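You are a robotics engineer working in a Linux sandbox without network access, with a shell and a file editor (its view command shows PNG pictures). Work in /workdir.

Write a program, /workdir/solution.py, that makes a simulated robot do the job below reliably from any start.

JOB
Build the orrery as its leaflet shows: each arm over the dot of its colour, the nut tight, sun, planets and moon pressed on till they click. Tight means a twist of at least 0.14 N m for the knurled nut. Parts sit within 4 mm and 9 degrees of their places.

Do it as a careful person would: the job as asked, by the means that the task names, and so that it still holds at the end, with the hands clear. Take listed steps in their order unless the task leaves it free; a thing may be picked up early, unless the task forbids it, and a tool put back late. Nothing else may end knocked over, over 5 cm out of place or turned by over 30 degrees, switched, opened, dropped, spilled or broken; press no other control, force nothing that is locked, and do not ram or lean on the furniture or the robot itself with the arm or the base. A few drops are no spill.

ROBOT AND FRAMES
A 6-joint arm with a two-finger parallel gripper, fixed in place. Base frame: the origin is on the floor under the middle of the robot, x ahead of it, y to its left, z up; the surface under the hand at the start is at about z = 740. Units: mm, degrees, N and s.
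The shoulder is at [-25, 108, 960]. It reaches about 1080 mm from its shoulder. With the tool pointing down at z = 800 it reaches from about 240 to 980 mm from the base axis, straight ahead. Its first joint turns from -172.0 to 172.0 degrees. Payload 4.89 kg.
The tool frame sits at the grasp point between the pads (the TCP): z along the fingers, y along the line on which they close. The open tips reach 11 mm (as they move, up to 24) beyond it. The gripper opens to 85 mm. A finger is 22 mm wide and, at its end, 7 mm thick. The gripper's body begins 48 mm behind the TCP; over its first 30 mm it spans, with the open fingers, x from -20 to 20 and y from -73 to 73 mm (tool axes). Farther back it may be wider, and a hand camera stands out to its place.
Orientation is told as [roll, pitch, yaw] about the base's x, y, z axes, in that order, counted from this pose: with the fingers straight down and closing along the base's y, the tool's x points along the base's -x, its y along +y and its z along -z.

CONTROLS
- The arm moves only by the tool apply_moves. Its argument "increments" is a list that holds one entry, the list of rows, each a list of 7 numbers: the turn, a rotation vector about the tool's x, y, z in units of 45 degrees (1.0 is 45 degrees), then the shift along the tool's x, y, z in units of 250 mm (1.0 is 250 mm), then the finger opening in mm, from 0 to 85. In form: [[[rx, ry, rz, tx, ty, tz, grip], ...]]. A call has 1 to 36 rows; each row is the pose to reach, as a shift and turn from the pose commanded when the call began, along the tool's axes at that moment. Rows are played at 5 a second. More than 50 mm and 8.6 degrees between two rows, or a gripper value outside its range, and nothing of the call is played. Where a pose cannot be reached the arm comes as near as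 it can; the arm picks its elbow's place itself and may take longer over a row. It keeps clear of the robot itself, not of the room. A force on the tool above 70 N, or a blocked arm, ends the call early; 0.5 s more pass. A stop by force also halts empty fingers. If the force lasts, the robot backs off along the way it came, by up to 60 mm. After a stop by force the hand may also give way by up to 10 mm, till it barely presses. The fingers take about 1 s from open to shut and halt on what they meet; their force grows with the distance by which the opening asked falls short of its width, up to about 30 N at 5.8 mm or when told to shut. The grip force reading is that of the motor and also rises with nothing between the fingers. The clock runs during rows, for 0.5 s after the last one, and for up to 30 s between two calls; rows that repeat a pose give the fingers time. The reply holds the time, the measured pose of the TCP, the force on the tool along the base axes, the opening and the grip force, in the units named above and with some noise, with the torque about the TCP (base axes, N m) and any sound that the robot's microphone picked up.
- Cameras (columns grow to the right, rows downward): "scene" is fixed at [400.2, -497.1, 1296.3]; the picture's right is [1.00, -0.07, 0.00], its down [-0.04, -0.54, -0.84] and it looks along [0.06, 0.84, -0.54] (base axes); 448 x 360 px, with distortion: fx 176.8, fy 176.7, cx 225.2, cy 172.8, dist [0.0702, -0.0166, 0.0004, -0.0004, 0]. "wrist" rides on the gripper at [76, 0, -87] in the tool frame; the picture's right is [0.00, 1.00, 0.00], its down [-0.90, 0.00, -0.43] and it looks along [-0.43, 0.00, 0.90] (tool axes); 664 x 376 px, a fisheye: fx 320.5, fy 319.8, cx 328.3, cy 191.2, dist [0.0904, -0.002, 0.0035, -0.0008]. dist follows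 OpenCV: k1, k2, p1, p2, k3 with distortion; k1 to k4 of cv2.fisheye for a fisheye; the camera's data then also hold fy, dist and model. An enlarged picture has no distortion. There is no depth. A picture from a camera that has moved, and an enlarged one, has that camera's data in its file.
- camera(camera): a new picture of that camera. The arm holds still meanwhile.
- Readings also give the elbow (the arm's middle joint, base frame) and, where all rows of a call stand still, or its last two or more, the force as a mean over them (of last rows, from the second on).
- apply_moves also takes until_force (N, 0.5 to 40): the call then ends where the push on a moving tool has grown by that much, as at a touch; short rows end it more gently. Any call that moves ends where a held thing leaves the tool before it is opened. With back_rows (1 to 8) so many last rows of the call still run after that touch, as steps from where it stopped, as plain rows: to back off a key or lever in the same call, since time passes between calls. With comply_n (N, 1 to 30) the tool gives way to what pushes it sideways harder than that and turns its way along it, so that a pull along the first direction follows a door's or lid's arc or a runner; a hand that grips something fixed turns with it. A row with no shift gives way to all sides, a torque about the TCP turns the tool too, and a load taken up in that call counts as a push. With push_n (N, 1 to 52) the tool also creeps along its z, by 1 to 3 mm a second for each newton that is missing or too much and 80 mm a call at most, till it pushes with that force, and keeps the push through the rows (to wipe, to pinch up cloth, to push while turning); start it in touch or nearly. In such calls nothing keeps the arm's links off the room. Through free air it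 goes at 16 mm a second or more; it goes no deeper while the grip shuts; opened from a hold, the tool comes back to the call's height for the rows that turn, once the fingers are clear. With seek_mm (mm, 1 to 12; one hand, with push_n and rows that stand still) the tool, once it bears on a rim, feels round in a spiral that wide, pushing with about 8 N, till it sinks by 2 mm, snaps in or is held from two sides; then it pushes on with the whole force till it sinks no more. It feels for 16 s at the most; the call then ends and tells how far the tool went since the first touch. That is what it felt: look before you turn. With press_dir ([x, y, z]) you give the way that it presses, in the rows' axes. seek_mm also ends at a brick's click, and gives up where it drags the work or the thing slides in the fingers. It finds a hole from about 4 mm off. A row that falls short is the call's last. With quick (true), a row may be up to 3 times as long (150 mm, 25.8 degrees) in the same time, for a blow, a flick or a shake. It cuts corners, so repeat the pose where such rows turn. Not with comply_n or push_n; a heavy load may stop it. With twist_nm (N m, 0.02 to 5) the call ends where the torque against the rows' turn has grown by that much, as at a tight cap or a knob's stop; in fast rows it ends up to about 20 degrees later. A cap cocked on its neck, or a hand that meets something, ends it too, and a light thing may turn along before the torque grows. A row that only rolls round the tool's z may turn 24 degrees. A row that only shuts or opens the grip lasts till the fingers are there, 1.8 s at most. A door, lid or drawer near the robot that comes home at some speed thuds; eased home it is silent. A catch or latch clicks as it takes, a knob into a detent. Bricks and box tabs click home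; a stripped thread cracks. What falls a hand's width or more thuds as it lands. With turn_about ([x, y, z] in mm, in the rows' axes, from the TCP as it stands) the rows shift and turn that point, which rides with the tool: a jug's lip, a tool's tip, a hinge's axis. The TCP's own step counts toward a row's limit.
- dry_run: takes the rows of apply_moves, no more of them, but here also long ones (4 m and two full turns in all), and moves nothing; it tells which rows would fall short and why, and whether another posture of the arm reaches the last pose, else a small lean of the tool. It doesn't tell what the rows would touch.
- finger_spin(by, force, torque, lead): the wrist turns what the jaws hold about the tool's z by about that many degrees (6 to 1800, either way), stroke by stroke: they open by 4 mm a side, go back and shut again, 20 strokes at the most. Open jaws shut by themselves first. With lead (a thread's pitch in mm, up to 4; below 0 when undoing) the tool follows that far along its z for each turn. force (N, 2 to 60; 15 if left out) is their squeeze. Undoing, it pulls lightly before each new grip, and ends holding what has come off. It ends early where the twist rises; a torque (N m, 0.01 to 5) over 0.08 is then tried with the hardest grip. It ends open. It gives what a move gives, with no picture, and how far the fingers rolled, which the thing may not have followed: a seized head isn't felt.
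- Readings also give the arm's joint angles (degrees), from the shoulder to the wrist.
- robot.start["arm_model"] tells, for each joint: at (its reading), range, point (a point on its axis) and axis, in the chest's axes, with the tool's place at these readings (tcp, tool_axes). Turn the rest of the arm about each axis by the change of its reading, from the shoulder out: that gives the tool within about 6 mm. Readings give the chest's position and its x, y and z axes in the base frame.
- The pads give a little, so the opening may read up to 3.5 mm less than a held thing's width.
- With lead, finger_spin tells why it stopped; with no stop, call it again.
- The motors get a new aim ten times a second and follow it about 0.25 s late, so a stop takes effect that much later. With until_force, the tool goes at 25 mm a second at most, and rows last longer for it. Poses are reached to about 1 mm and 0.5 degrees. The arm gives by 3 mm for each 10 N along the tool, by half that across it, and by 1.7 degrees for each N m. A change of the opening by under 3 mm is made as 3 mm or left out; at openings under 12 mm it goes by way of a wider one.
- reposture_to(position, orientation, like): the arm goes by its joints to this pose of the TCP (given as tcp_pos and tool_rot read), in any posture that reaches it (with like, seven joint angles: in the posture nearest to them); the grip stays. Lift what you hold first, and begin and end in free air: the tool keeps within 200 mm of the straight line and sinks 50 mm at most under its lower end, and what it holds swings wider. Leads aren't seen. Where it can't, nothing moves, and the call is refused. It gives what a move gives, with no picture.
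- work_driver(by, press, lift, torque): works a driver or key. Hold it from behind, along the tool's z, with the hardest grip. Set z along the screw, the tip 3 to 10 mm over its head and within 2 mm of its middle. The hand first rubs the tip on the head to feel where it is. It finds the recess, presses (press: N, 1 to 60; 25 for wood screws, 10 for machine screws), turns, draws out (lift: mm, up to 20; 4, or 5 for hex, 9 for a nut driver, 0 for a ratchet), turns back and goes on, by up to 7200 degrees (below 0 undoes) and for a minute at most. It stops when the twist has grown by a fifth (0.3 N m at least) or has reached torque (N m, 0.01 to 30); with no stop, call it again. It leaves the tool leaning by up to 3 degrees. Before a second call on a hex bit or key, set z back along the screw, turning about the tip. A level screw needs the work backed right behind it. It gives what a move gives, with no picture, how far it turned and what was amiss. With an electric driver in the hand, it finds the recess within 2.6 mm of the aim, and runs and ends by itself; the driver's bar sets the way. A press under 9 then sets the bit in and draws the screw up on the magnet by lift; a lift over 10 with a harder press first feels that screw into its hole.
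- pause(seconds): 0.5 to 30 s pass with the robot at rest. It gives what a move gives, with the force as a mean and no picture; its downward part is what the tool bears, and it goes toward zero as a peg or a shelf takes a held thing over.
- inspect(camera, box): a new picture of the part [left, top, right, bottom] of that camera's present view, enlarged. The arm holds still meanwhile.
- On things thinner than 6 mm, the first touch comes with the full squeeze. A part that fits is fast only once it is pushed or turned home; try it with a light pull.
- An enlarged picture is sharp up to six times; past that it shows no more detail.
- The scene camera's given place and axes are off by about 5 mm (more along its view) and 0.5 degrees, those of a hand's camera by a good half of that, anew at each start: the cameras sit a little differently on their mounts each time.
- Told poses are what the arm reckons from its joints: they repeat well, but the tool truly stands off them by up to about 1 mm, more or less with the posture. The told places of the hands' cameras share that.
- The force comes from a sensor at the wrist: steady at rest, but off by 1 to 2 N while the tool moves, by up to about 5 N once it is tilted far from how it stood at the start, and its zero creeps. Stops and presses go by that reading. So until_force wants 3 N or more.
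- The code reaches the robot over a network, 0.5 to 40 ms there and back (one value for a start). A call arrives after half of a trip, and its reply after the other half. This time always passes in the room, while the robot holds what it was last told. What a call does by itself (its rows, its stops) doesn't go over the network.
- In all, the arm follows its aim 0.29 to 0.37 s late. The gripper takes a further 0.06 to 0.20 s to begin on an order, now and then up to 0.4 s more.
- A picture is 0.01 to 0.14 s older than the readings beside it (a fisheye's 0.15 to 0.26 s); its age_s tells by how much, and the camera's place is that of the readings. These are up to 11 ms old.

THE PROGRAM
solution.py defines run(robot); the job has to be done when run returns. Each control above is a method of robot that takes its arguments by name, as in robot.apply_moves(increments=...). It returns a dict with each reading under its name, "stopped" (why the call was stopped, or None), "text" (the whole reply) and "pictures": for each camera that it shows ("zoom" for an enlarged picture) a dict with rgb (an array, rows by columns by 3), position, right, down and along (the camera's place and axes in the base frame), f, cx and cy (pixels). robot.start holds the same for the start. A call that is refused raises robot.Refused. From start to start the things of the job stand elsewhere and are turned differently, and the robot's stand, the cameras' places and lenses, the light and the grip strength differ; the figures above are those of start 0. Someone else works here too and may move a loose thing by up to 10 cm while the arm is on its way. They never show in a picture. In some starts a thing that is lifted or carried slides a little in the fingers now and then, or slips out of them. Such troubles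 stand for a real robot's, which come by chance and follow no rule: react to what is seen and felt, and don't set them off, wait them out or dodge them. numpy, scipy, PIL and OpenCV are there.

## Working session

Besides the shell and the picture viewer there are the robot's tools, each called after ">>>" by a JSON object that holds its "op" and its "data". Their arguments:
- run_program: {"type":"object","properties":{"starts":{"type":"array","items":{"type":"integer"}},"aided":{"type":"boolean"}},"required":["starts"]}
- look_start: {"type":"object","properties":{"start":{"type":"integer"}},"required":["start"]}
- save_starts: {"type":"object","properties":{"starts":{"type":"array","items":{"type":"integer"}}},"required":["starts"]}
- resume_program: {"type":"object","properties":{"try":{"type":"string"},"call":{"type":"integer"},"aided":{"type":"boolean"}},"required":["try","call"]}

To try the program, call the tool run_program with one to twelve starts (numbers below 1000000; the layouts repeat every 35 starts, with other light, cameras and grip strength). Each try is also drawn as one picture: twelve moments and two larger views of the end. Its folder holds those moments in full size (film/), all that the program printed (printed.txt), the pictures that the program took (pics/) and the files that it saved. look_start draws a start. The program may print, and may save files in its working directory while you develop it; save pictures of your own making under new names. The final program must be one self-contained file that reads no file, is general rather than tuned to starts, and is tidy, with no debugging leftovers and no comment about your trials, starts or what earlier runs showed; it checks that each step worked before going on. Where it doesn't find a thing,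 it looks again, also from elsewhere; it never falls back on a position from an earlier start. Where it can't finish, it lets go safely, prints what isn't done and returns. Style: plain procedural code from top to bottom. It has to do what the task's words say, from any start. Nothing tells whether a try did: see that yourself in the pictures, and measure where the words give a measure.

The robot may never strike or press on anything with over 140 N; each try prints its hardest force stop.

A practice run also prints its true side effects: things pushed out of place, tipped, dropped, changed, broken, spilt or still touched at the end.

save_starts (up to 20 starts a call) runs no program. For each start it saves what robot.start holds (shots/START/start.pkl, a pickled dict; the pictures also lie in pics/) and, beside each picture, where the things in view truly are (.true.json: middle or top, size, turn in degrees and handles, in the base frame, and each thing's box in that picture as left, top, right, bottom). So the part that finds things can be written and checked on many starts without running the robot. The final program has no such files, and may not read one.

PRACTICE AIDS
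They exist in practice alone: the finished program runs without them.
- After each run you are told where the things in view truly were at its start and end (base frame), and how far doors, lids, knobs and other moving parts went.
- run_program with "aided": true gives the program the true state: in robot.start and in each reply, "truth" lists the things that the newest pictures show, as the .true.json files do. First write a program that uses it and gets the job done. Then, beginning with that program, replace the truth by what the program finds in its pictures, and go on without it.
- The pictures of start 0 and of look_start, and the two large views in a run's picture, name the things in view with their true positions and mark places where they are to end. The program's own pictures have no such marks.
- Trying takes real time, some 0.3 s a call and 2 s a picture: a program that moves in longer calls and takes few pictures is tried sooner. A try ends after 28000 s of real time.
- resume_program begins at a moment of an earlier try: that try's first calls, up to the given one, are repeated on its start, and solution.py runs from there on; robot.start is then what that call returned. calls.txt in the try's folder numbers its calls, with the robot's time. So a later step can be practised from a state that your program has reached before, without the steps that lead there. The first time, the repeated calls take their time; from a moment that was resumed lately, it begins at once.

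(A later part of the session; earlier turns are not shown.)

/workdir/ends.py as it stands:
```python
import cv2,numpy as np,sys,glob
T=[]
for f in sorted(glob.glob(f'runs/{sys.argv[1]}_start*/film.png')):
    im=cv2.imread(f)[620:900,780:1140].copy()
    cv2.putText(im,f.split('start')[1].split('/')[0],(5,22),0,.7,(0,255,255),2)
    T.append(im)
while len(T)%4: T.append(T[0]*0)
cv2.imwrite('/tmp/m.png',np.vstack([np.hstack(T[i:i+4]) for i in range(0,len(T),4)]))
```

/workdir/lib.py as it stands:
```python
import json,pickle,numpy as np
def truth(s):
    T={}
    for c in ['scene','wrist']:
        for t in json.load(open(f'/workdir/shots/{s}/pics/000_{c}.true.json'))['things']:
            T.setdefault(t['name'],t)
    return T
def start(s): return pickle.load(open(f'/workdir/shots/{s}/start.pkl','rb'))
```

>>> {"op": "run_program", "data": {"starts": [230,233,235,238,239,241,242,243]}}

```text
start 230: the program ran to its end; ended at 2415 s after 911 calls; force stops 0; side effects: none; picture: runs/064_start230/film.png
truly, at the start (base frame, mm): orrery base middle [642.0, 298.0, 812.0], turned -44.0 degrees; gear wheel middle [602.0, 102.0, 745.0], turned 66.0 degrees; purple arm middle [556.0, 439.0, 786.0], turned 47.0 degrees; orange arm middle [462.0, 538.0, 780.0], turned 62.0 degrees; red arm middle [384.0, 159.0, 774.0], turned -84.0 degrees; blue arm middle [522.0, 479.0, 768.0], turned 48.0 degrees; green arm middle [475.0, 246.0, 762.0], turned -85.0 degrees; black arm middle [677.0, 463.0, 756.0], turned 87.0 degrees; purple planet middle [557.0, 177.0, 755.0], turned -39.0 degrees; orange planet middle [912.0, 225.0, 766.0], turned 137.0 degrees; red planet middle [696.0, 66.0, 747.0], turned 34.0 degrees; blue planet middle [834.0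, 256.0, 760.0], turned 15.0 degrees; white moon middle [691.0, 170.0, 746.0], turned 47.0 degrees; green planet middle [796.0, 294.0, 748.0], turned 83.0 degrees; black planet middle [735.0, 109.0, 746.0], turned 136.0 degrees; knurled nut middle [732.0, 384.0, 746.0], turned -53.0 degrees
truly, at the end (base frame, mm): orrery base middle [642.0, 298.0, 812.0], turned -44.0 degrees; gear wheel middle [642.0, 298.0, 785.0], turned -46.0 degrees; purple arm middle [660.0, 366.0, 835.0], turned 76.0 degrees; orange arm middle [686.0, 256.0, 841.0], turned -44.0 degrees; red arm middle [595.0, 284.0, 850.0], turned -164.0 degrees; blue arm middle [696.0, 312.0, 853.0], turned 15.0 degrees; green arm middle [617.0, 320.0, 861.0], turned 138.0 degrees; black arm middle [635.0, 274.0, 866.0], turned -105.0 degrees; purple planet middle [679.0, 436.0, 888.0], turned -38.0 degrees; orange planet middle [732.0, 213.0, 890.0], turned -178.0 degrees; red planet middle [546.0, 269.0, 889.0], turned 51.0 degrees; blue planet middle [725.0, 320.0, 887.0], turned -26.0 degrees; white moon middle [755.0, 328.0, 881.0], turned 12.0 degrees; green planet middle [591.0, 343.0, 889.0], turned -29.0 degrees; black planet middle [628.0, 248.0, 886.0], turned 79.0 degrees; knurled nut middle [642.0, 298.0, 869.0], turned -15.0 degrees
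Orange planet: it is hemmed in, so others go first.
Blue planet: it is hemmed in, so others go first.
Moon: the moon is no longer in the fingers.
Black planet: it is hemmed in, so others go first.
Green planet: the green planet is no longer in the fingers.
The orrery is built.

start 233: the program ran to its end; ended at 1752 s after 673 calls; force stops 0; side effects: none; picture: runs/064_start233/film.png
truly, at the start (base frame, mm): orrery base middle [650.0, 276.0, 812.0], turned -45.0 degrees; gear wheel middle [523.0, 113.0, 745.0], turned 1.0 degrees; purple arm middle [442.0, 245.0, 786.0], turned 162.0 degrees; orange arm middle [430.0, 500.0, 780.0], turned 30.0 degrees; red arm middle [503.0, 630.0, 774.0], turned 175.0 degrees; blue arm middle [557.0, 359.0, 768.0], turned 52.0 degrees; green arm middle [625.0, 454.0, 762.0], turned -50.0 degrees; black arm middle [787.0, 225.0, 756.0], turned -138.0 degrees; purple planet middle [654.0, 79.0, 755.0], turned -20.0 degrees; orange planet middle [894.0, 241.0, 753.0], turned -144.0 degrees; red planet middle [541.0, 152.0, 747.0], turned -98.0 degrees; blue planet middle [619.0, 155.0, 749.0], turned 21.0 degrees; green planet middle [761.0, 364.0, 748.0], turned -152.0 degrees; black planet middle [815.0, 345.0, 746.0], turned -91.0 degrees; knurled nut middle [736.0, 158.0, 746.0], turned 19.0 degrees; yellow sun middle [793.0, 131.0, 767.0], turned 43.0 degrees
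truly, at the end (base frame, mm): orrery base middle [650.0, 276.0, 812.0], turned -45.0 degrees; gear wheel middle [650.0, 276.0, 785.0], turned 135.0 degrees; purple arm middle [671.0, 343.0, 835.0], turned 74.0 degrees; orange arm middle [693.0, 233.0, 841.0], turned -45.0 degrees; red arm middle [603.0, 262.0, 850.0], turned -165.0 degrees; blue arm middle [705.0, 289.0, 853.0], turned 14.0 degrees; green arm middle [627.0, 299.0, 861.0], turned 135.0 degrees; black arm middle [644.0, 252.0, 866.0], turned -106.0 degrees; purple planet middle [692.0, 413.0, 888.0], turned 99.0 degrees; orange planet middle [739.0, 188.0, 890.0], turned -50.0 degrees; red planet middle [554.0, 248.0, 889.0], turned -93.0 degrees; blue planet middle [734.0, 295.0, 886.0], turned 99.0 degrees; white moon middle [765.0, 303.0, 881.0], turned -34.0 degrees; green planet middle [602.0, 324.0, 889.0], turned -74.0 degrees; black planet middle [636.0, 226.0, 886.0], turned 72.0 degrees; knurled nut middle [650.0, 276.0, 869.0], turned 14.0 degrees
The orrery is built.

start 235: the program ran to its end; ended at 1692 s after 639 calls; force stops 0; side effects: none; picture: runs/064_start235/film.png
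truly, at the start (base frame, mm): orrery base middle [686.0, 241.0, 812.0], turned -45.0 degrees; gear wheel middle [981.0, 50.0, 745.0], turned 40.0 degrees; purple arm middle [689.0, 453.0, 786.0], turned -69.0 degrees; orange arm middle [505.0, 435.0, 780.0], turned 73.0 degrees; red arm middle [362.0, 364.0, 774.0], turned 82.0 degrees; blue arm middle [493.0, 290.0, 768.0], turned -54.0 degrees; green arm middle [548.0, 83.0, 762.0], turned -36.0 degrees; black arm middle [615.0, 361.0, 756.0], turned -146.0 degrees; purple planet middle [755.0, 40.0, 767.0], turned 1.0 degrees; orange planet middle [849.0, 153.0, 764.0], turned -133.0 degrees; red planet middle [802.0, 298.0, 747.0], turned -110.0 degrees; blue planet middle [730.0, -1.0, 749.0], turned -50.0 degrees; white moon middle [735.0, 122.0, 746.0], turned 66.0 degrees; green planet middle [675.0, 100.0, 748.0], turned -141.0 degrees; black planet middle [993.0, 199.0, 746.0], turned -39.0 degrees; knurled nut middle [901.0, 267.0, 746.0], turned 97.0 degrees
truly, at the end (base frame, mm): orrery base middle [686.0, 240.0, 812.0], turned -45.0 degrees; gear wheel middle [685.0, 240.0, 785.0], turned 134.0 degrees; purple arm middle [706.0, 308.0, 835.0], turned 74.0 degrees; orange arm middle [728.0, 198.0, 841.0], turned -45.0 degrees; red arm middle [638.0, 228.0, 850.0], turned -166.0 degrees; blue arm middle [740.0, 254.0, 852.0], turned 14.0 degrees; green arm middle [663.0, 264.0, 860.0], turned 135.0 degrees; black arm middle [678.0, 217.0, 866.0], turned -108.0 degrees; purple planet middle [728.0, 378.0, 887.0], turned -21.0 degrees; orange planet middle [774.0, 154.0, 891.0], turned 21.0 degrees; red planet middle [589.0, 215.0, 890.0], turned 117.0 degrees; blue planet middle [769.0, 261.0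, 886.0], turned -94.0 degrees; white moon middle [800.0, 269.0, 881.0], turned -71.0 degrees; green planet middle [638.0, 289.0, 889.0], turned 79.0 degrees; black planet middle [670.0, 191.0, 886.0], turned 103.0 degrees; knurled nut middle [686.0, 240.0, 869.0], turned 93.0 degrees
Orange planet: it is hemmed in, so others go first.
The orrery is built.

start 238: the program ran to its end; ended at 1941 s after 749 calls; force stops 0; side effects: none; picture: runs/064_start238/film.png
truly, at the start (base frame, mm): orrery base middle [652.0, 357.0, 812.0], turned -41.0 degrees; gear wheel middle [699.0, 517.0, 745.0], turned 45.0 degrees; purple arm middle [515.0, 462.0, 786.0], turned 40.0 degrees; orange arm middle [424.0, 529.0, 780.0], turned 41.0 degrees; red arm middle [494.0, 676.0, 774.0], turned 94.0 degrees; blue arm middle [515.0, 550.0, 768.0], turned -136.0 degrees; green arm middle [542.0, 212.0, 762.0], turned 2.0 degrees; black arm middle [442.0, 289.0, 756.0], turned 179.0 degrees; purple planet middle [798.0, 387.0, 755.0], turned -24.0 degrees; orange planet middle [711.0, 192.0, 753.0], turned -54.0 degrees; white moon middle [537.0, 416.0, 746.0], turned 82.0 degrees; green planet middle [719.0, 271.0, 748.0], turned -26.0 degrees; black planet middle [667.0, 131.0, 746.0], turned -55.0 degrees; yellow sun middle [849.0, 142.0, 761.0], turned -131.0 degrees
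truly, at the end (base frame, mm): orrery base middle [652.0, 357.0, 812.0], turned -41.0 degrees; gear wheel middle [652.0, 357.0, 785.0], turned 79.0 degrees; purple arm middle [667.0, 426.0, 835.0], turned 78.0 degrees; orange arm middle [698.0, 318.0, 840.0], turned -41.0 degrees; red arm middle [606.0, 340.0, 850.0], turned -161.0 degrees; blue arm middle [705.0, 374.0, 852.0], turned 18.0 degrees; green arm middle [627.0, 379.0, 861.0], turned 138.0 degrees; black arm middle [649.0, 332.0, 866.0], turned -97.0 degrees; purple planet middle [682.0, 497.0, 888.0], turned -120.0 degrees; orange planet middle [746.0, 276.0, 890.0], turned -166.0 degrees; red planet middle [558.0, 323.0, 890.0], turned 15.0 degrees; blue planet middle [734.0, 383.0, 886.0], turned 54.0 degrees; white moon middle [764.0, 393.0, 881.0], turned -51.0 degrees; green planet middle [601.0, 402.0, 889.0], turned 155.0 degrees; black planet middle [645.0, 305.0, 886.0], turned -13.0 degrees; knurled nut middle [652.0, 357.0, 869.0], turned 137.0 degrees
Sun: it is hemmed in, so others go first.
Red planet: it is hemmed in, so others go first.
Black planet: the fingers did not close on the black planet.
Black planet: the black planet is no longer in the fingers.
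Black planet: the fingers did not close on the black planet.
The orrery is built.

start 239: the program ran to its end; ended at 1932 s after 735 calls; force stops 0; side effects: none; picture: runs/064_start239/film.png
truly, at the start (base frame, mm): orrery base middle [686.0, 241.0, 812.0], turned -45.0 degrees; gear wheel middle [614.0, 115.0, 745.0], turned -128.0 degrees; purple arm middle [505.0, 355.0, 786.0], turned 142.0 degrees; orange arm middle [520.0, 497.0, 780.0], turned -136.0 degrees; red arm middle [333.0, 381.0, 774.0], turned 34.0 degrees; blue arm middle [424.0, 179.0, 768.0], turned -84.0 degrees; green arm middle [675.0, 489.0, 762.0], turned -122.0 degrees; black arm middle [751.0, 367.0, 756.0], turned 50.0 degrees; purple planet middle [890.0, 171.0, 767.0], turned 171.0 degrees; orange planet middle [800.0, -30.0, 753.0], turned -49.0 degrees; blue planet middle [731.0, 1.0, 749.0], turned 174.0 degrees; white moon middle [592.0, 62.0, 746.0], turned -88.0 degrees; green planet middle [798.0, 282.0, 748.0], turned -117.0 degrees; knurled nut middle [549.0, 192.0, 746.0], turned -74.0 degrees; yellow sun middle [613.0, 111.0, 765.0], turned 167.0 degrees
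truly, at the end (base frame, mm): orrery base middle [686.0, 240.0, 812.0], turned -45.0 degrees; gear wheel middle [686.0, 240.0, 785.0], turned -49.0 degrees; purple arm middle [706.0, 308.0, 835.0], turned 74.0 degrees; orange arm middle [729.0, 198.0, 841.0], turned -45.0 degrees; red arm middle [639.0, 228.0, 850.0], turned -166.0 degrees; blue arm middle [740.0, 253.0, 852.0], turned 13.0 degrees; green arm middle [664.0, 264.0, 860.0], turned 133.0 degrees; black arm middle [680.0, 216.0, 866.0], turned -103.0 degrees; purple planet middle [727.0, 378.0, 888.0], turned 51.0 degrees; orange planet middle [775.0, 154.0, 890.0], turned 158.0 degrees; red planet middle [589.0, 215.0, 890.0], turned 174.0 degrees; blue planet middle [770.0, 260.0, 886.0], turned 7.0 degrees; white moon middle [801.0, 267.0, 881.0], turned 120.0 degrees; green planet middle [639.0, 290.0, 889.0], turned -19.0 degrees; black planet middle [674.0, 190.0, 886.0], turned -17.0 degrees; knurled nut middle [686.0, 240.0, 869.0], turned -132.0 degrees
Sun: it is hemmed in, so others go first.
Red planet: it is hemmed in, so others go first.
Red planet: the fingers did not close on the red planet.
The orrery is built.

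start 241: the program ran to its end; ended at 1714 s after 655 calls; force stops 0; side effects: none; picture: runs/064_start241/film.png
truly, at the start (base frame, mm): orrery base middle [670.0, 261.0, 812.0], turned -48.0 degrees; gear wheel middle [634.0, -69.0, 745.0], turned -24.0 degrees; purple arm middle [460.0, 233.0, 786.0], turned -45.0 degrees; orange arm middle [292.0, 305.0, 780.0], turned -139.0 degrees; red arm middle [469.0, 643.0, 774.0], turned -144.0 degrees; blue arm middle [444.0, 437.0, 768.0], turned 22.0 degrees; green arm middle [614.0, 426.0, 762.0], turned -38.0 degrees; black arm middle [582.0, 366.0, 756.0], turned -75.0 degrees; purple planet middle [612.0, 117.0, 755.0], turned -64.0 degrees; orange planet middle [721.0, 49.0, 753.0], turned 3.0 degrees; red planet middle [929.0, 81.0, 747.0], turned 107.0 degrees; white moon middle [706.0, 118.0, 746.0], turned 31.0 degrees; green planet middle [750.0, 400.0, 748.0], turned 17.0 degrees; black planet middle [514.0, 277.0, 746.0], turned -77.0 degrees; knurled nut middle [918.0, 242.0, 746.0], turned -155.0 degrees; yellow sun middle [794.0, 338.0, 756.0], turned 93.0 degrees
truly, at the end (base frame, mm): orrery base middle [670.0, 261.0, 812.0], turned -48.0 degrees; gear wheel middle [670.0, 261.0, 785.0], turned -110.0 degrees; purple arm middle [695.0, 327.0, 835.0], turned 70.0 degrees; orange arm middle [710.0, 216.0, 841.0], turned -49.0 degrees; red arm middle [622.0, 251.0, 850.0], turned -168.0 degrees; blue arm middle [725.0, 272.0, 852.0], turned 11.0 degrees; green arm middle [648.0, 286.0, 861.0], turned 132.0 degrees; black arm middle [661.0, 238.0, 866.0], turned -111.0 degrees; purple planet middle [721.0, 395.0, 888.0], turned 16.0 degrees; orange planet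 middle [752.0, 168.0, 890.0], turned -109.0 degrees; red planet middle [572.0, 240.0, 890.0], turned -23.0 degrees; blue planet middle [754.0, 277.0, 886.0], turned 99.0 degrees; white moon middle [785.0, 283.0, 881.0], turned 66.0 degrees; green planet middle [625.0, 312.0, 889.0], turned 35.0 degrees; black planet middle [651.0, 212.0, 886.0], turned -17.0 degrees; knurled nut middle [670.0, 261.0, 869.0], turned 99.0 degrees
Red planet: the fingers did not close on the red planet.
Black planet: the black planet is no longer in the fingers.
The orrery is built.

start 242: the program ran to its end; ended at 1826 s after 697 calls; force stops 0; side effects: none; picture: runs/064_start242/film.png
truly, at the start (base frame, mm): orrery base middle [606.0, 316.0, 812.0], turned -45.0 degrees; gear wheel middle [490.0, 131.0, 745.0], turned 101.0 degrees; purple arm middle [465.0, 450.0, 786.0], turned 52.0 degrees; orange arm middle [376.0, 298.0, 780.0], turned -8.0 degrees; red arm middle [367.0, 627.0, 774.0], turned -7.0 degrees; blue arm middle [446.0, 572.0, 768.0], turned -139.0 degrees; green arm middle [591.0, 504.0, 762.0], turned 139.0 degrees; black arm middle [493.0, 235.0, 756.0], turned 50.0 degrees; purple planet middle [938.0, 137.0, 755.0], turned 160.0 degrees; orange planet middle [692.0, 54.0, 755.0], turned -85.0 degrees; red planet middle [496.0, 150.0, 756.0], turned 40.0 degrees; blue planet middle [706.0, 243.0, 749.0], turned -20.0 degrees; knurled nut middle [650.0, 59.0, 746.0], turned 127.0 degrees; yellow sun middle [867.0, 107.0, 756.0], turned -122.0 degrees; green candle middle [191.0, 474.0, 795.0], turned -45.0 degrees; green candle middle [148.0, 431.0, 795.0], turned -45.0 degrees
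truly, at the end (base frame, mm): orrery base middle [606.0, 316.0, 812.0], turned -45.0 degrees; gear wheel middle [606.0, 316.0, 785.0], turned -46.0 degrees; purple arm middle [626.0, 384.0, 835.0], turned 74.0 degrees; orange arm middle [649.0, 274.0, 841.0], turned -45.0 degrees; red arm middle [559.0, 303.0, 850.0], turned -165.0 degrees; blue arm middle [660.0, 329.0, 852.0], turned 14.0 degrees; green arm middle [583.0, 340.0, 861.0], turned 134.0 degrees; black arm middle [598.0, 293.0, 866.0], turned -108.0 degrees; purple planet middle [647.0, 453.0, 888.0], turned 180.0 degrees; orange planet middle [694.0, 229.0, 890.0], turned 73.0 degrees; red planet middle [510.0, 289.0, 890.0], turned 130.0 degrees; blue planet middle [689.0, 336.0, 886.0], turned 19.0 degrees; white moon middle [720.0, 343.0, 881.0], turned -140.0 degrees; green planet middle [559.0, 365.0, 889.0], turned 87.0 degrees; black planet middle [589.0, 267.0, 886.0], turned 123.0 degrees; knurled nut middle [606.0, 316.0, 869.0], turned 89.0 degrees
Orange planet: it is hemmed in, so others go first.
Moon: the fingers did not close on the moon.
The orrery is built.

start 243: the program ran to its end; ended at 1948 s after 774 calls; force stops 0; side effects: none; picture: runs/064_start243/film.png
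truly, at the start (base frame, mm): orrery base middle [651.0, 276.0, 812.0], turned -45.0 degrees; gear wheel middle [496.0, 141.0, 745.0], turned 170.0 degrees; purple arm middle [505.0, 308.0, 786.0], turned -138.0 degrees; orange arm middle [381.0, 345.0, 780.0], turned -61.0 degrees; red arm middle [440.0, 540.0, 774.0], turned -149.0 degrees; blue arm middle [467.0, 444.0, 768.0], turned 41.0 degrees; green arm middle [619.0, 541.0, 762.0], turned 156.0 degrees; black arm middle [708.0, 442.0, 756.0], turned -66.0 degrees; purple planet middle [624.0, 127.0, 755.0], turned -91.0 degrees; orange planet middle [843.0, 50.0, 753.0], turned 154.0 degrees; red planet middle [658.0, 70.0, 747.0], turned -59.0 degrees; blue planet middle [760.0, 9.0, 749.0], turned -117.0 degrees; white moon middle [564.0, 170.0, 746.0], turned 34.0 degrees; green planet middle [766.0, 319.0, 748.0], turned 137.0 degrees; black planet middle [908.0, 278.0, 746.0], turned 21.0 degrees; knurled nut middle [748.0, 187.0, 746.0], turned 178.0 degrees
truly, at the end (base frame, mm): orrery base middle [650.0, 276.0, 812.0], turned -45.0 degrees; gear wheel middle [650.0, 276.0, 785.0], turned -105.0 degrees; purple arm middle [671.0, 343.0, 835.0], turned 74.0 degrees; orange arm middle [694.0, 233.0, 841.0], turned -45.0 degrees; red arm middle [603.0, 263.0, 850.0], turned -165.0 degrees; blue arm middle [705.0, 289.0, 852.0], turned 14.0 degrees; green arm middle [628.0, 299.0, 860.0], turned 134.0 degrees; black arm middle [643.0, 252.0, 866.0], turned -107.0 degrees; purple planet middle [693.0, 413.0, 888.0], turned -134.0 degrees; orange planet middle [739.0, 189.0, 891.0], turned 8.0 degrees; red planet middle [554.0, 249.0, 890.0], turned 141.0 degrees; blue planet middle [734.0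, 296.0, 886.0], turned 57.0 degrees; white moon middle [765.0, 303.0, 881.0], turned 119.0 degrees; green planet middle [603.0, 325.0, 889.0], turned 101.0 degrees; black planet middle [635.0, 226.0, 886.0], turned 80.0 degrees; knurled nut middle [650.0, 276.0, 869.0], turned -87.0 degrees
Sun: the sun is no longer in the fingers.
Orange planet: it is hemmed in, so others go first.
Green planet: the green planet is no longer in the fingers.
Nut: the nut is no longer in the fingers.
Nut: the nut is no longer in the fingers.
Purple arm: the purple arm is no longer in the fingers.
Orange planet: the orange planet is no longer in the fingers.
The orrery is built.
```

```bash
cd /workdir && python3 ends.py 064
```

```text
(no output)
```

View /tmp/m.png

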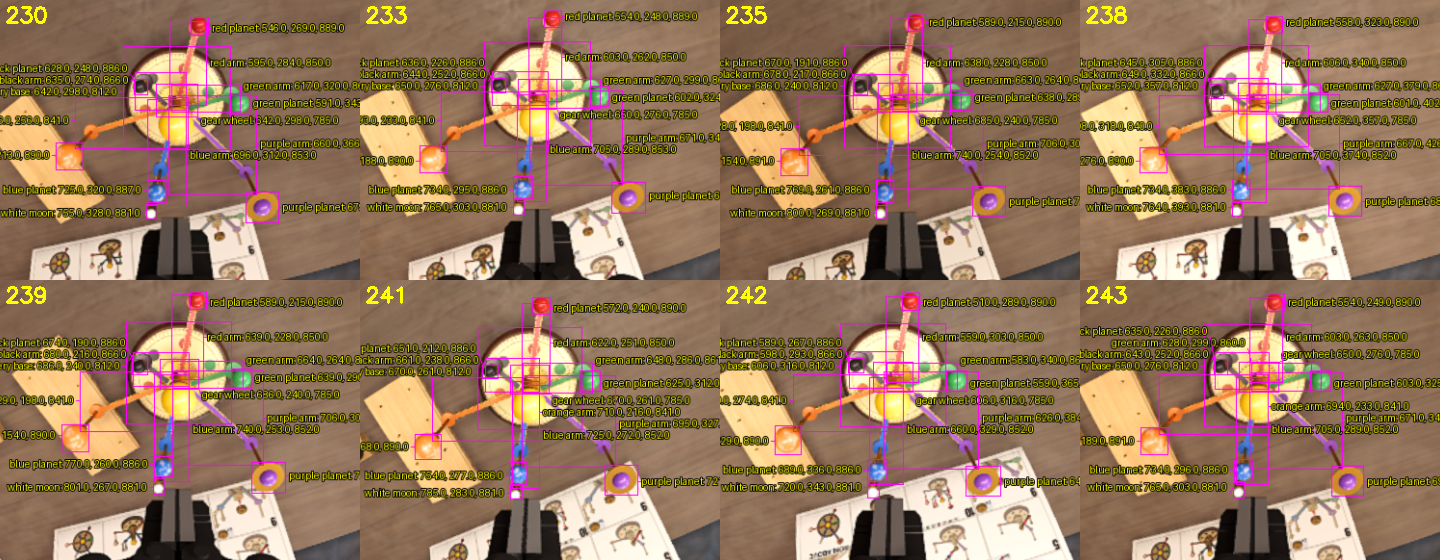

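>>> {"op": "run_program", "data": {"starts": [247,249,251,257,259,261,263,266]}}

```text
start 247: the program ran to its end; ended at 2073 s after 813 calls; force stops 0; side effects: none; picture: runs/065_start247/film.png
truly, at the start (base frame, mm): orrery base middle [615.0, 311.0, 812.0], turned -45.0 degrees; gear wheel middle [684.0, 187.0, 745.0], turned -33.0 degrees; purple arm middle [540.0, 120.0, 786.0], turned -14.0 degrees; orange arm middle [406.0, 564.0, 780.0], turned 28.0 degrees; red arm middle [370.0, 382.0, 774.0], turned 31.0 degrees; blue arm middle [484.0, 413.0, 768.0], turned -43.0 degrees; green arm middle [581.0, 510.0, 762.0], turned -168.0 degrees; black arm middle [444.0, 212.0, 756.0], turned -173.0 degrees; purple planet middle [948.0, 185.0, 755.0], turned -55.0 degrees; orange planet middle [760.0, 120.0, 765.0], turned -127.0 degrees; red planet middle [737.0, 285.0, 747.0], turned -10.0 degrees; blue planet middle [677.0, 433.0, 749.0], turned 93.0 degrees; white moon middle [751.0, 344.0, 746.0], turned -71.0 degrees; green planet middle [817.0, 295.0, 748.0], turned -50.0 degrees; knurled nut middle [578.0, -50.0, 746.0], turned -119.0 degrees; yellow sun middle [688.0, 179.0, 765.0], turned 127.0 degrees
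truly, at the end (base frame, mm): orrery base middle [615.0, 311.0, 812.0], turned -45.0 degrees; gear wheel middle [614.0, 311.0, 785.0], turned 14.0 degrees; purple arm middle [635.0, 379.0, 835.0], turned 74.0 degrees; orange arm middle [658.0, 269.0, 841.0], turned -45.0 degrees; red arm middle [568.0, 298.0, 850.0], turned -165.0 degrees; blue arm middle [669.0, 325.0, 852.0], turned 15.0 degrees; green arm middle [592.0, 335.0, 861.0], turned 135.0 degrees; black arm middle [607.0, 288.0, 866.0], turned -107.0 degrees; purple planet middle [657.0, 448.0, 888.0], turned 145.0 degrees; orange planet middle [703.0, 225.0, 891.0], turned 46.0 degrees; red planet middle [518.0, 284.0, 890.0], turned -19.0 degrees; blue planet middle [698.0, 333.0, 886.0], turned 120.0 degrees; white moon middle [729.0, 341.0, 881.0], turned 71.0 degrees; green planet middle [567.0, 360.0, 889.0], turned 66.0 degrees; black planet middle [599.0, 262.0, 886.0], turned -56.0 degrees; knurled nut middle [615.0, 311.0, 869.0], turned 139.0 degrees
Sun: it is hemmed in, so others go first.
Moon: the moon is no longer in the fingers.
Black arm: the fingers did not close on the black arm.
Orange planet: the orange planet did not click.
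Orange planet: the orange planet did not click.
The orrery is built.

start 249: the program ran to its end; ended at 1661 s after 628 calls; force stops 0; side effects: none; picture: runs/065_start249/film.png
truly, at the start (base frame, mm): orrery base middle [719.0, 260.0, 812.0], turned 48.0 degrees; gear wheel middle [753.0, -107.0, 745.0], turned -80.0 degrees; purple arm middle [543.0, 168.0, 786.0], turned -71.0 degrees; orange arm middle [449.0, 410.0, 780.0], turned 49.0 degrees; red arm middle [619.0, 345.0, 774.0], turned -147.0 degrees; blue arm middle [455.0, 308.0, 768.0], turned -115.0 degrees; green arm middle [608.0, 459.0, 762.0], turned 171.0 degrees; black arm middle [529.0, 32.0, 756.0], turned 127.0 degrees; purple planet middle [841.0, 82.0, 767.0], turned 148.0 degrees; orange planet middle [742.0, 37.0, 753.0], turned 159.0 degrees; red planet middle [613.0, 59.0, 747.0], turned 146.0 degrees; blue planet middle [806.0, 367.0, 749.0], turned -6.0 degrees; white moon middle [850.0, 307.0, 746.0], turned 37.0 degrees; green planet middle [928.0, 234.0, 748.0], turned 95.0 degrees; knurled nut middle [655.0, 115.0, 746.0], turned 72.0 degrees; yellow sun middle [1043.0, 87.0, 756.0], turned 45.0 degrees
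truly, at the end (base frame, mm): orrery base middle [719.0, 260.0, 812.0], turned 48.0 degrees; gear wheel middle [719.0, 260.0, 785.0], turned -132.0 degrees; purple arm middle [651.0, 275.0, 835.0], turned 168.0 degrees; orange arm middle [760.0, 305.0, 841.0], turned 47.0 degrees; red arm middle [735.0, 213.0, 850.0], turned -72.0 degrees; blue arm middle [703.0, 313.0, 852.0], turned 107.0 degrees; green arm middle [697.0, 236.0, 861.0], turned -133.0 degrees; black arm middle [743.0, 253.0, 866.0], turned -15.0 degrees; purple planet middle [580.0, 292.0, 888.0], turned -154.0 degrees; orange planet middle [802.0, 352.0, 890.0], turned 140.0 degrees; red planet middle [750.0, 165.0, 890.0], turned -75.0 degrees; blue planet middle [695.0, 342.0, 886.0], turned -149.0 degrees; white moon middle [686.0, 373.0, 881.0], turned 155.0 degrees; green planet middle [673.0, 210.0, 889.0], turned -66.0 degrees; black planet middle [769.0, 246.0, 886.0], turned 9.0 degrees; knurled nut middle [719.0, 260.0, 869.0], turned 44.0 degrees
The orrery is built.

start 251: the program ran to its end; ended at 1951 s after 736 calls; force stops 0; side effects: none; picture: runs/065_start251/film.png
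truly, at the start (base frame, mm): orrery base middle [754.0, 292.0, 812.0], turned 49.0 degrees; gear wheel middle [1027.0, 14.0, 745.0], turned -169.0 degrees; purple arm middle [496.0, 283.0, 786.0], turned -134.0 degrees; orange arm middle [439.0, 408.0, 780.0], turned 49.0 degrees; red arm middle [439.0, 492.0, 774.0], turned 51.0 degrees; blue arm middle [519.0, 389.0, 768.0], turned 48.0 degrees; green arm middle [610.0, 376.0, 762.0], turned 62.0 degrees; black arm middle [574.0, 82.0, 756.0], turned -99.0 degrees; purple planet middle [795.0, 149.0, 755.0], turned -152.0 degrees; orange planet middle [802.0, -70.0, 753.0], turned 74.0 degrees; red planet middle [621.0, 158.0, 747.0], turned 67.0 degrees; blue planet middle [923.0, 247.0, 749.0], turned -138.0 degrees; white moon middle [951.0, 189.0, 746.0], turned 53.0 degrees; green planet middle [882.0, 216.0, 748.0], turned 111.0 degrees; black planet middle [567.0, 268.0, 746.0], turned -157.0 degrees; knurled nut middle [678.0, 431.0, 746.0], turned -152.0 degrees
truly, at the end (base frame, mm): orrery base middle [754.0, 292.0, 812.0], turned 49.0 degrees; gear wheel middle [754.0, 292.0, 785.0], turned -132.0 degrees; purple arm middle [685.0, 307.0, 835.0], turned 168.0 degrees; orange arm middle [794.0, 338.0, 841.0], turned 48.0 degrees; red arm middle [770.0, 246.0, 850.0], turned -71.0 degrees; blue arm middle [738.0, 346.0, 852.0], turned 107.0 degrees; green arm middle [732.0, 268.0, 860.0], turned -132.0 degrees; black arm middle [779.0, 287.0, 866.0], turned -13.0 degrees; purple planet middle [614.0, 323.0, 888.0], turned 90.0 degrees; orange planet middle [835.0, 386.0, 890.0], turned 89.0 degrees; red planet middle [787.0, 198.0, 890.0], turned -105.0 degrees; blue planet middle [729.0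, 374.0, 886.0], turned 120.0 degrees; white moon middle [719.0, 405.0, 881.0], turned 153.0 degrees; green planet middle [708.0, 243.0, 889.0], turned 85.0 degrees; black planet middle [805.0, 281.0, 886.0], turned 152.0 degrees; knurled nut middle [754.0, 292.0, 869.0], turned 168.0 degrees
Sun: it is hemmed in, so others go first.
Blue planet: the blue planet is no longer in the fingers.
Black planet: the black planet is no longer in the fingers.
Nut: the nut is no longer in the fingers.
Red planet: the red planet is no longer in the fingers.
Sun: the sun is no longer in the fingers.
The orrery is built.

start 257: the program ran to its end; ended at 1704 s after 644 calls; force stops 0; side effects: none; picture: runs/065_start257/film.png
truly, at the start (base frame, mm): orrery base middle [721.0, 205.0, 812.0], turned -45.0 degrees; gear wheel middle [594.0, 25.0, 745.0], turned 41.0 degrees; purple arm middle [594.0, 320.0, 786.0], turned 50.0 degrees; orange arm middle [664.0, 471.0, 780.0], turned -7.0 degrees; red arm middle [525.0, 533.0, 774.0], turned 2.0 degrees; blue arm middle [533.0, 361.0, 768.0], turned 33.0 degrees; green arm middle [620.0, 141.0, 762.0], turned 123.0 degrees; black arm middle [500.0, 168.0, 756.0], turned 166.0 degrees; purple planet middle [855.0, 5.0, 767.0], turned -49.0 degrees; orange planet middle [671.0, 63.0, 753.0], turned -40.0 degrees; red planet middle [648.0, 276.0, 747.0], turned -58.0 degrees; blue planet middle [881.0, 104.0, 761.0], turned -51.0 degrees; white moon middle [712.0, 365.0, 746.0], turned 167.0 degrees; green planet middle [602.0, 7.0, 757.0], turned 116.0 degrees; black planet middle [847.0, -97.0, 746.0], turned -114.0 degrees; knurled nut middle [870.0, 210.0, 746.0], turned -131.0 degrees
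truly, at the end (base frame, mm): orrery base middle [721.0, 205.0, 812.0], turned -45.0 degrees; gear wheel middle [721.0, 205.0, 785.0], turned -107.0 degrees; purple arm middle [742.0, 272.0, 835.0], turned 73.0 degrees; orange arm middle [764.0, 163.0, 841.0], turned -45.0 degrees; red arm middle [674.0, 192.0, 849.0], turned -165.0 degrees; blue arm middle [775.0, 218.0, 852.0], turned 14.0 degrees; green arm middle [699.0, 229.0, 861.0], turned 134.0 degrees; black arm middle [713.0, 182.0, 866.0], turned -108.0 degrees; purple planet middle [763.0, 342.0, 888.0], turned -69.0 degrees; orange planet middle [809.0, 118.0, 891.0], turned 102.0 degrees; red planet middle [625.0, 179.0, 889.0], turned -61.0 degrees; blue planet middle [805.0, 225.0, 886.0], turned 167.0 degrees; white moon middle [835.0, 233.0, 881.0], turned -33.0 degrees; green planet middle [674.0, 254.0, 889.0], turned 43.0 degrees; black planet middle [705.0, 156.0, 886.0], turned 85.0 degrees; knurled nut middle [721.0, 205.0, 869.0], turned 133.0 degrees
Purple planet: it is hemmed in, so others go first.
Blue planet: it is hemmed in, so others go first.
The orrery is built.

start 259: the program ran to its end; ended at 1738 s after 657 calls; force stops 0; side effects: none; picture: runs/065_start259/film.png
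truly, at the start (base frame, mm): orrery base middle [644.0, 357.0, 812.0], turned -45.0 degrees; gear wheel middle [669.0, 197.0, 745.0], turned -26.0 degrees; purple arm middle [535.0, 158.0, 786.0], turned -44.0 degrees; orange arm middle [511.0, 580.0, 780.0], turned 31.0 degrees; red arm middle [420.0, 598.0, 774.0], turned 52.0 degrees; blue arm middle [489.0, 449.0, 768.0], turned 51.0 degrees; green arm middle [576.0, 461.0, 762.0], turned 45.0 degrees; black arm middle [483.0, 307.0, 756.0], turned -70.0 degrees; purple planet middle [761.0, 259.0, 755.0], turned -108.0 degrees; orange planet middle [826.0, 394.0, 753.0], turned -158.0 degrees; red planet middle [970.0, 287.0, 747.0], turned -29.0 degrees; blue planet middle [698.0, 457.0, 749.0], turned 54.0 degrees; white moon middle [788.0, 356.0, 746.0], turned -39.0 degrees; green planet middle [905.0, 159.0, 748.0], turned -5.0 degrees; knurled nut middle [585.0, 557.0, 746.0], turned -128.0 degrees; yellow sun middle [814.0, 306.0, 756.0], turned 95.0 degrees
truly, at the end (base frame, mm): orrery base middle [644.0, 356.0, 812.0], turned -45.0 degrees; gear wheel middle [644.0, 356.0, 785.0], turned -168.0 degrees; purple arm middle [664.0, 424.0, 835.0], turned 74.0 degrees; orange arm middle [687.0, 313.0, 841.0], turned -46.0 degrees; red arm middle [597.0, 344.0, 850.0], turned -166.0 degrees; blue arm middle [699.0, 368.0, 853.0], turned 13.0 degrees; green arm middle [622.0, 380.0, 861.0], turned 134.0 degrees; black arm middle [638.0, 333.0, 866.0], turned -106.0 degrees; purple planet middle [685.0, 494.0, 888.0], turned 132.0 degrees; orange planet middle [732.0, 268.0, 890.0], turned -162.0 degrees; red planet middle [548.0, 330.0, 889.0], turned 120.0 degrees; blue planet middle [728.0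, 375.0, 887.0], turned -52.0 degrees; white moon middle [759.0, 382.0, 881.0], turned -94.0 degrees; green planet middle [597.0, 405.0, 889.0], turned 29.0 degrees; black planet middle [630.0, 307.0, 886.0], turned 24.0 degrees; knurled nut middle [644.0, 356.0, 869.0], turned 165.0 degrees
The orrery is built.

start 261: the program ran to its end; ended at 1747 s after 659 calls; force stops 0; side effects: none; picture: runs/065_start261/film.png
truly, at the start (base frame, mm): orrery base middle [650.0, 347.0, 812.0], turned -45.0 degrees; gear wheel middle [556.0, 158.0, 745.0], turned 146.0 degrees; purple arm middle [379.0, 356.0, 786.0], turned 113.0 degrees; orange arm middle [451.0, 650.0, 780.0], turned 2.0 degrees; red arm middle [291.0, 443.0, 774.0], turned -145.0 degrees; blue arm middle [451.0, 505.0, 768.0], turned 41.0 degrees; green arm middle [550.0, 276.0, 762.0], turned 148.0 degrees; black arm middle [584.0, 518.0, 756.0], turned 104.0 degrees; purple planet middle [937.0, 151.0, 755.0], turned 92.0 degrees; orange planet middle [786.0, 326.0, 753.0], turned -29.0 degrees; red planet middle [666.0, 188.0, 747.0], turned 95.0 degrees; blue planet middle [718.0, 449.0, 749.0], turned 16.0 degrees; white moon middle [704.0, 109.0, 746.0], turned -147.0 degrees; green planet middle [735.0, 480.0, 748.0], turned 93.0 degrees; knurled nut middle [625.0, 89.0, 746.0], turned 134.0 degrees; yellow sun middle [733.0, 98.0, 756.0], turned 66.0 degrees
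truly, at the end (base frame, mm): orrery base middle [651.0, 347.0, 812.0], turned -45.0 degrees; gear wheel middle [651.0, 346.0, 785.0], turned -166.0 degrees; purple arm middle [671.0, 414.0, 835.0], turned 74.0 degrees; orange arm middle [694.0, 304.0, 841.0], turned -45.0 degrees; red arm middle [603.0, 333.0, 850.0], turned -165.0 degrees; blue arm middle [705.0, 359.0, 852.0], turned 14.0 degrees; green arm middle [628.0, 370.0, 861.0], turned 134.0 degrees; black arm middle [643.0, 323.0, 866.0], turned -109.0 degrees; purple planet middle [692.0, 484.0, 888.0], turned -69.0 degrees; orange planet middle [739.0, 260.0, 890.0], turned -150.0 degrees; red planet middle [554.0, 319.0, 890.0], turned 55.0 degrees; blue planet middle [734.0, 366.0, 886.0], turned -21.0 degrees; white moon middle [765.0, 374.0, 881.0], turned 175.0 degrees; green planet middle [603.0, 395.0, 889.0], turned -170.0 degrees; black planet middle [634.0, 297.0, 886.0], turned 141.0 degrees; knurled nut middle [651.0, 347.0, 869.0], turned 153.0 degrees
The orrery is built.

start 263: the program ran to its end; ended at 1706 s after 660 calls; force stops 0; side effects: none; picture: runs/065_start263/film.png
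truly, at the start (base frame, mm): orrery base middle [667.0, 154.0, 812.0], turned -21.0 degrees; gear wheel middle [736.0, -22.0, 745.0], turned -43.0 degrees; purple arm middle [595.0, 297.0, 786.0], turned 32.0 degrees; orange arm middle [529.0, 351.0, 780.0], turned 43.0 degrees; red arm middle [416.0, 432.0, 774.0], turned 50.0 degrees; blue arm middle [392.0, 237.0, 768.0], turned -96.0 degrees; green arm middle [546.0, 520.0, 762.0], turned 133.0 degrees; black arm middle [482.0, 173.0, 756.0], turned -151.0 degrees; purple planet middle [838.0, 295.0, 755.0], turned 164.0 degrees; orange planet middle [881.0, 159.0, 766.0], turned -59.0 degrees; red planet middle [764.0, 351.0, 747.0], turned 153.0 degrees; blue planet middle [922.0, 135.0, 761.0], turned -61.0 degrees; white moon middle [893.0, 263.0, 746.0], turned -139.0 degrees; black planet middle [820.0, 219.0, 746.0], turned 111.0 degrees; knurled nut middle [733.0, 403.0, 746.0], turned 127.0 degrees; yellow sun middle [974.0, 85.0, 756.0], turned -149.0 degrees
truly, at the end (base frame, mm): orrery base middle [667.0, 154.0, 812.0], turned -21.0 degrees; gear wheel middle [667.0, 154.0, 785.0], turned -25.0 degrees; purple arm middle [660.0, 224.0, 835.0], turned 97.0 degrees; orange arm middle [724.0, 132.0, 841.0], turned -22.0 degrees; red arm middle [629.0, 123.0, 850.0], turned -141.0 degrees; blue arm middle [712.0, 188.0, 852.0], turned 38.0 degrees; green arm middle [637.0, 167.0, 860.0], turned 158.0 degrees; black arm middle [670.0, 129.0, 866.0], turned -84.0 degrees; purple planet middle [652.0, 297.0, 888.0], turned 165.0 degrees; orange planet middle [783.0, 110.0, 891.0], turned -76.0 degrees; red planet middle [590.0, 91.0, 890.0], turned -111.0 degrees; blue planet middle [736.0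, 206.0, 886.0], turned 154.0 degrees; white moon middle [761.0, 226.0, 881.0], turned -65.0 degrees; green planet middle [605.0, 180.0, 889.0], turned -33.0 degrees; black planet middle [673.0, 102.0, 886.0], turned 45.0 degrees; knurled nut middle [667.0, 154.0, 869.0], turned -166.0 degrees
Sun: it is hemmed in, so others go first.
Orange planet: it is hemmed in, so others go first.
Blue planet: it is hemmed in, so others go first.
Moon: the moon is no longer in the fingers.
Green planet: it is hemmed in, so others go first.
The orrery is built.

start 266: the program ran to its end; ended at 2143 s after 815 calls; force stops 0; side effects: none; picture: runs/065_start266/film.png
truly, at the start (base frame, mm): orrery base middle [721.0, 205.0, 812.0], turned -45.0 degrees; gear wheel middle [813.0, 292.0, 745.0], turned -136.0 degrees; purple arm middle [582.0, 315.0, 786.0], turned 38.0 degrees; orange arm middle [492.0, 202.0, 780.0], turned -65.0 degrees; red arm middle [505.0, 484.0, 774.0], turned 83.0 degrees; blue arm middle [620.0, 501.0, 768.0], turned -49.0 degrees; green arm middle [720.0, 365.0, 762.0], turned -44.0 degrees; black arm middle [643.0, 293.0, 756.0], turned -139.0 degrees; purple planet middle [645.0, 41.0, 755.0], turned -36.0 degrees; orange planet middle [827.0, -65.0, 753.0], turned -75.0 degrees; red planet middle [835.0, 342.0, 749.0], turned 157.0 degrees; blue planet middle [1003.0, 134.0, 761.0], turned -139.0 degrees; green planet middle [746.0, 35.0, 748.0], turned -158.0 degrees; black planet middle [956.0, 142.0, 758.0], turned 14.0 degrees; knurled nut middle [747.0, -25.0, 746.0], turned 53.0 degrees; yellow sun middle [889.0, 197.0, 756.0], turned -81.0 degrees
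truly, at the end (base frame, mm): orrery base middle [721.0, 205.0, 812.0], turned -45.0 degrees; gear wheel middle [721.0, 205.0, 785.0], turned -165.0 degrees; purple arm middle [744.0, 271.0, 836.0], turned 71.0 degrees; orange arm middle [764.0, 162.0, 840.0], turned -45.0 degrees; red arm middle [674.0, 191.0, 849.0], turned -164.0 degrees; blue arm middle [775.0, 219.0, 853.0], turned 15.0 degrees; green arm middle [698.0, 228.0, 861.0], turned 135.0 degrees; black arm middle [714.0, 181.0, 866.0], turned -107.0 degrees; purple planet middle [651.0, 49.0, 755.0], turned -49.0 degrees; orange planet middle [810.0, 117.0, 889.0], turned -158.0 degrees; red planet middle [625.0, 176.0, 889.0], turned -167.0 degrees; blue planet middle [804.0, 226.0, 887.0], turned -98.0 degrees; white moon middle [835.0, 234.0, 882.0], turned -29.0 degrees; green planet middle [673.0, 253.0, 889.0], turned 159.0 degrees; black planet middle [706.0, 155.0, 886.0], turned 126.0 degrees; knurled nut middle [721.0, 205.0, 869.0], turned -92.0 degrees
Blue planet: it is hemmed in, so others go first.
Black planet: it is hemmed in, so others go first.
Green arm: the green arm is no longer in the fingers.
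Green arm: the green arm is no longer in the fingers.
Green arm: the green arm is no longer in the fingers.
Green arm: the green arm is no longer in the fingers.
Black planet: the black planet is no longer in the fingers.
Purple planet: the pin for the purple planet is not where it should be.
Purple planet: the pin for the purple planet is not where it should be.
Purple planet: the pin for the purple planet is not where it should be.
Purple planet: the pin for the purple planet is not where it should be.
Purple planet: the pin for the purple planet is not where it should be.
Not mounted: purple planet.
```

```bash
cd /workdir; python3 ends.py 065; grep -n "def pin_place" -A14 solution.py; grep -n "def mounted_pose" -A16 solution.py; tail -150 runs/065_start266/calls.txt | awk '{printf "%s:%s ", $1,$4}'; ls runs/065_start266/pics | grep png | tail -50 | tr '\n' ' '; cat dev.py | head -80
```

```text
718:def pin_place(part):
719-    """The top of the pin that takes a sphere."""
720-    if part.name == "sun":
721-        return at_height(state.base, THREAD_TOP)
722-    colour, out = ("blue", MOON_POST) if part.name == "moon" else (part.colour, ARMS[part.colour][0])
723-    return at_height(state.base, PIN_TOP) + heading(state.base[2] + state.dots[colour]) * out
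724-
725-
726-def top_outline(part):
727-    """The edges of a ring's upper face, in its own axes."""
728-    top = UP * part.height
729-    if part.kind == "nut":
730-        return np.vstack([circle(top, 12.5), circle(top, 3.3, count=24)])
731-    return np.vstack([circle(top, HUB_RADIUS), hexagon(top, HOLE_FLATS)])
732-
710:def mounted_pose(part):
711-    """Where a part belongs on the orrery."""
712-    if part.kind != "sphere":
713-        yaw = state.base[2] + (state.dots[part.colour] if part.kind == "arm" else 0)
714-        return at_height(state.base, part.seat), turn(UP, yaw)
715-    return pin_place(part) + UP * (part.stem - PIN_LENGTH), np.eye(3)
716-
717-
718-def pin_place(part):
719-    """The top of the pin that takes a sphere."""
720-    if part.name == "sun":
721-        return at_height(state.base, THREAD_TOP)
722-    colour, out = ("blue", MOON_POST) if part.name == "moon" else (part.colour, ARMS[part.colour][0])
723-    return at_height(state.base, PIN_TOP) + heading(state.base[2] + state.dots[colour]) * out
724-
725-
726-def top_outline(part):
666:apply_moves 667:apply_moves 668:apply_moves 669:apply_moves 670:apply_moves 671:apply_moves 672:apply_moves 673:apply_moves 674:inspect 675:apply_moves 676:inspect 677:apply_moves 678:apply_moves 679:apply_moves 680:apply_moves 681:apply_moves 682:apply_moves 683:inspect 684:apply_moves 685:inspect 686:apply_moves 687:inspect 688:apply_moves 689:apply_moves 690:inspect 691:apply_moves 692:apply_moves 693:inspect 694:apply_moves 695:apply_moves 696:apply_moves 697:apply_moves 698:inspect 699:apply_moves 700:inspect 701:apply_moves 702:apply_moves 703:apply_moves 704:apply_moves 705:apply_moves 706:apply_moves 707:inspect 708:apply_moves 709:inspect 710:apply_moves 711:inspect 712:apply_moves 713:apply_moves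 714:inspect 715:apply_moves 716:apply_moves 717:inspect 718:apply_moves 719:apply_moves 720:apply_moves 721:apply_moves 722:inspect 723:apply_moves 724:inspect 725:apply_moves 726:apply_moves 727:apply_moves 728:apply_moves 729:apply_moves 730:inspect 731:apply_moves 732:inspect 733:apply_moves 734:inspect 735:apply_moves 736:apply_moves 737:inspect 738:apply_moves 739:apply_moves 740:inspect 741:apply_moves 742:apply_moves 743:apply_moves 744:apply_moves 745:inspect 746:apply_moves 747:inspect 748:apply_moves 749:apply_moves 750:apply_moves 751:apply_moves 752:apply_moves 753:inspect 754:apply_moves 755:inspect 756:apply_moves 757:inspect 758:apply_moves 759:apply_moves 760:inspect 761:apply_moves 762:apply_moves 763:inspect 764:apply_moves 765:apply_moves 766:apply_moves 767:apply_moves 768:inspect 769:apply_moves 770:inspect 771:apply_moves 772:apply_moves 773:apply_moves 774:apply_moves 775:apply_moves 776:inspect 777:apply_moves 778:inspect 779:apply_moves 780:inspect 781:apply_moves 782:apply_moves 783:inspect 784:apply_moves 785:apply_moves 786:inspect 787:apply_moves 788:apply_moves 789:apply_moves 790:apply_moves 791:inspect 792:apply_moves 793:inspect 794:apply_moves 795:apply_moves 796:apply_moves 797:apply_moves 798:apply_moves 799:inspect 800:apply_moves 801:inspect 802:apply_moves 803:inspect 804:apply_moves 805:apply_moves 806:apply_moves 807:apply_moves 808:apply_moves 809:apply_moves 810:apply_moves 811:apply_moves 812:apply_moves 813:apply_moves 814:apply_moves 815:apply_moves 678_zoom.png 680_zoom.png 686_zoom.png 688_zoom.png 690_zoom.png 706_zoom.png 708_zoom.png 714_zoom.png 716_zoom.png 719_zoom.png 734_zoom.png 736_zoom.png 744_zoom.png 746_zoom.png 748_zoom.png 751_zoom.png 754_zoom.png 759_zoom.png 761_zoom.png 768_zoom.png 770_zoom.png 772_zoom.png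 775_zoom.png 778_zoom.png 783_zoom.png 786_zoom.png 792_zoom.png 794_zoom.png 796_zoom.png 799_zoom.png 802_zoom.png 807_zoom.png 809_zoom.png 815_zoom.png 817_zoom.png 819_zoom.png 822_zoom.png 826_zoom.png 831_zoom.png 833_zoom.png 839_zoom.png 841_zoom.png 843_zoom.png 846_zoom.png 849_zoom.png 854_zoom.png 856_zoom.png 862_zoom.png 864_zoom.png 866_zoom.png import glob,pickle,numpy as np,cv2,sys,time
np.set_printoptions(precision=2,suppress=True,linewidth=200)
from lib import *
for f in sorted(glob.glob('/workdir/src/[a-y]_*.py')): exec(compile(open(f).read(),f,'exec'))
def note(*a): pass
class Stub:
    Refused=KeyError
    def __init__(s,n): s.start=start(n%35)
def load(path):
    n=int(path.split('start')[1].split('/')[0].split('_')[0]); begin(Stub(n))
    T,L=pickle.load(open(path+'/log.pkl','rb')); V={}
    for e in L:
        state.p,state.R,state.width=e['p'],e['R'],e['width']
        v=as_view(dict(e['told'],rgb=cv2.imdecode(e['png'],1))); V.setdefault(e['tag'],[]).append(v)
    return T,V
def sheet(ims,cols,out='/tmp/m.png',sc=1.0):
    ims=[cv2.resize(np.ascontiguousarray(i if i.ndim==3 else np.dstack([i]*3)).astype(np.uint8),None,fx=sc,fy=sc,interpolation=cv2.INTER_AREA) for i in ims]
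    h=max(i.shape[0] for i in ims);w=max(i.shape[1] for i in ims)
    ims=[cv2.copyMakeBorder(i,0,h-i.shape[0],0,w-i.shape[1],0) for i in ims]
    while len(ims)%cols: ims.append(ims[0]*0)
    cv2.imwrite(out,np.vstack([np.hstack(ims[i:i+cols]) for i in range(0,len(ims),cols)])[:,:,::-1])
def dots(im,uv,col=(0,255,255),r=1):
    for u in np.reshape(uv,(-1,2)):
        if np.all(np.abs(u)<5000): cv2.circle(im,(int(round(u[0]*16)),int(round(u[1]*16))),int(r*16),col,-1,cv2.LINE_AA,4)
    return im
TN={'gear':'gear wheel','nut':'knurled nut','sun':'yellow sun','moon':'white moon'}
def true_pose(T,part):
    t=T.get(TN.get(part.name,part.name))
    if t is None: return None
    c=np.array(t['centre'],float)
    if part.kind=='sphere':
        a=heading(t['yaw']+90)*np.sin(np.radians(t['tilt']))-UP*np.cos(np.radians(t['tilt']))
        return c-a*4.7,swing(UP,-a) if t['tilt']>0 else np.eye(3)
    if part.kind=='arm': c=c-heading(t['yaw'])*(t['size'][0]/2-13)
    return at_height(c,t['foot_top_z'][0]),turn(UP,t['yaw'])
def wood_of(v,b):
    uv=project(v,np.vstack([circle(at_height(b,TABLE),r)[:,:3] for r in (110,140,170,200)]))
    return np.median(sample(log_colours(v),uv)[shown(v,uv)],0)
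import json
def pic(path):
    d=json.load(open(path[:-4]+'.json')); d['rgb']=cv2.imread(path)[:,:,::-1].copy()
    for k in ('position','right','down','along'): d[k]=np.array(d[k],float)
    v=as_view(d); v.fingers=np.zeros(d['rgb'].shape[:2],np.uint8); return v
import re
def restore(run,last=False):
    n=int(run.split('start')[1]); begin(Stub(n))
    ck=sorted(glob.glob(run+'/ck*.pkl'),key=lambda f:int(re.findall(r'ck(\d+)',f)[0]))[-1 if last else 0]
    vars(state).update(pickle.load(open(ck,'rb'))); fresh=make_parts()
    for k,p in state.parts.items(): fresh[k].at,fresh[k].axes,fresh[k].mounted=p.at,p.axes,p.mounted
    state.parts=fresh; return n
def pic_calls(run):
    fs=sorted([f for f in glob.glob(run+'/pics/*.png') if '/000_' not in f],key=lambda f:int(f.split('/')[-1].split('_')[0]))
    cs=[int(l.split()[0]) for l in open(run+'/calls.txt') if l.split() and l.split()[-1] in ('inspect','camera')]
    return list(zip(cs,fs))
def views_before(run,call,k=2):
    return [pic(f) for c,f in pic_calls(run) if c<=call][-k:] if 0 else [pic(f) for f in [f for c,f in pic_calls(run) if c<=call][-k:]]
def poses_of(run):
    P={}
    with open(run+'/poses.pkl','rb') as f:
        while True:
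            try: e=pickle.load(f); P[e[0]]=e
            except EOFError: return P
def views_at(run,call,k=2,zoom=True):
    P=poses_of(run); V=[]
    for c,f in [(c,f) for c,f in pic_calls(run) if c<=call and (not zoom or 'zoom' in f)][-k:]:
        _,state.p,state.R,state.width=P[c][:4]
        v=pic(f); del v.fingers; V.append(v)
    return V
```

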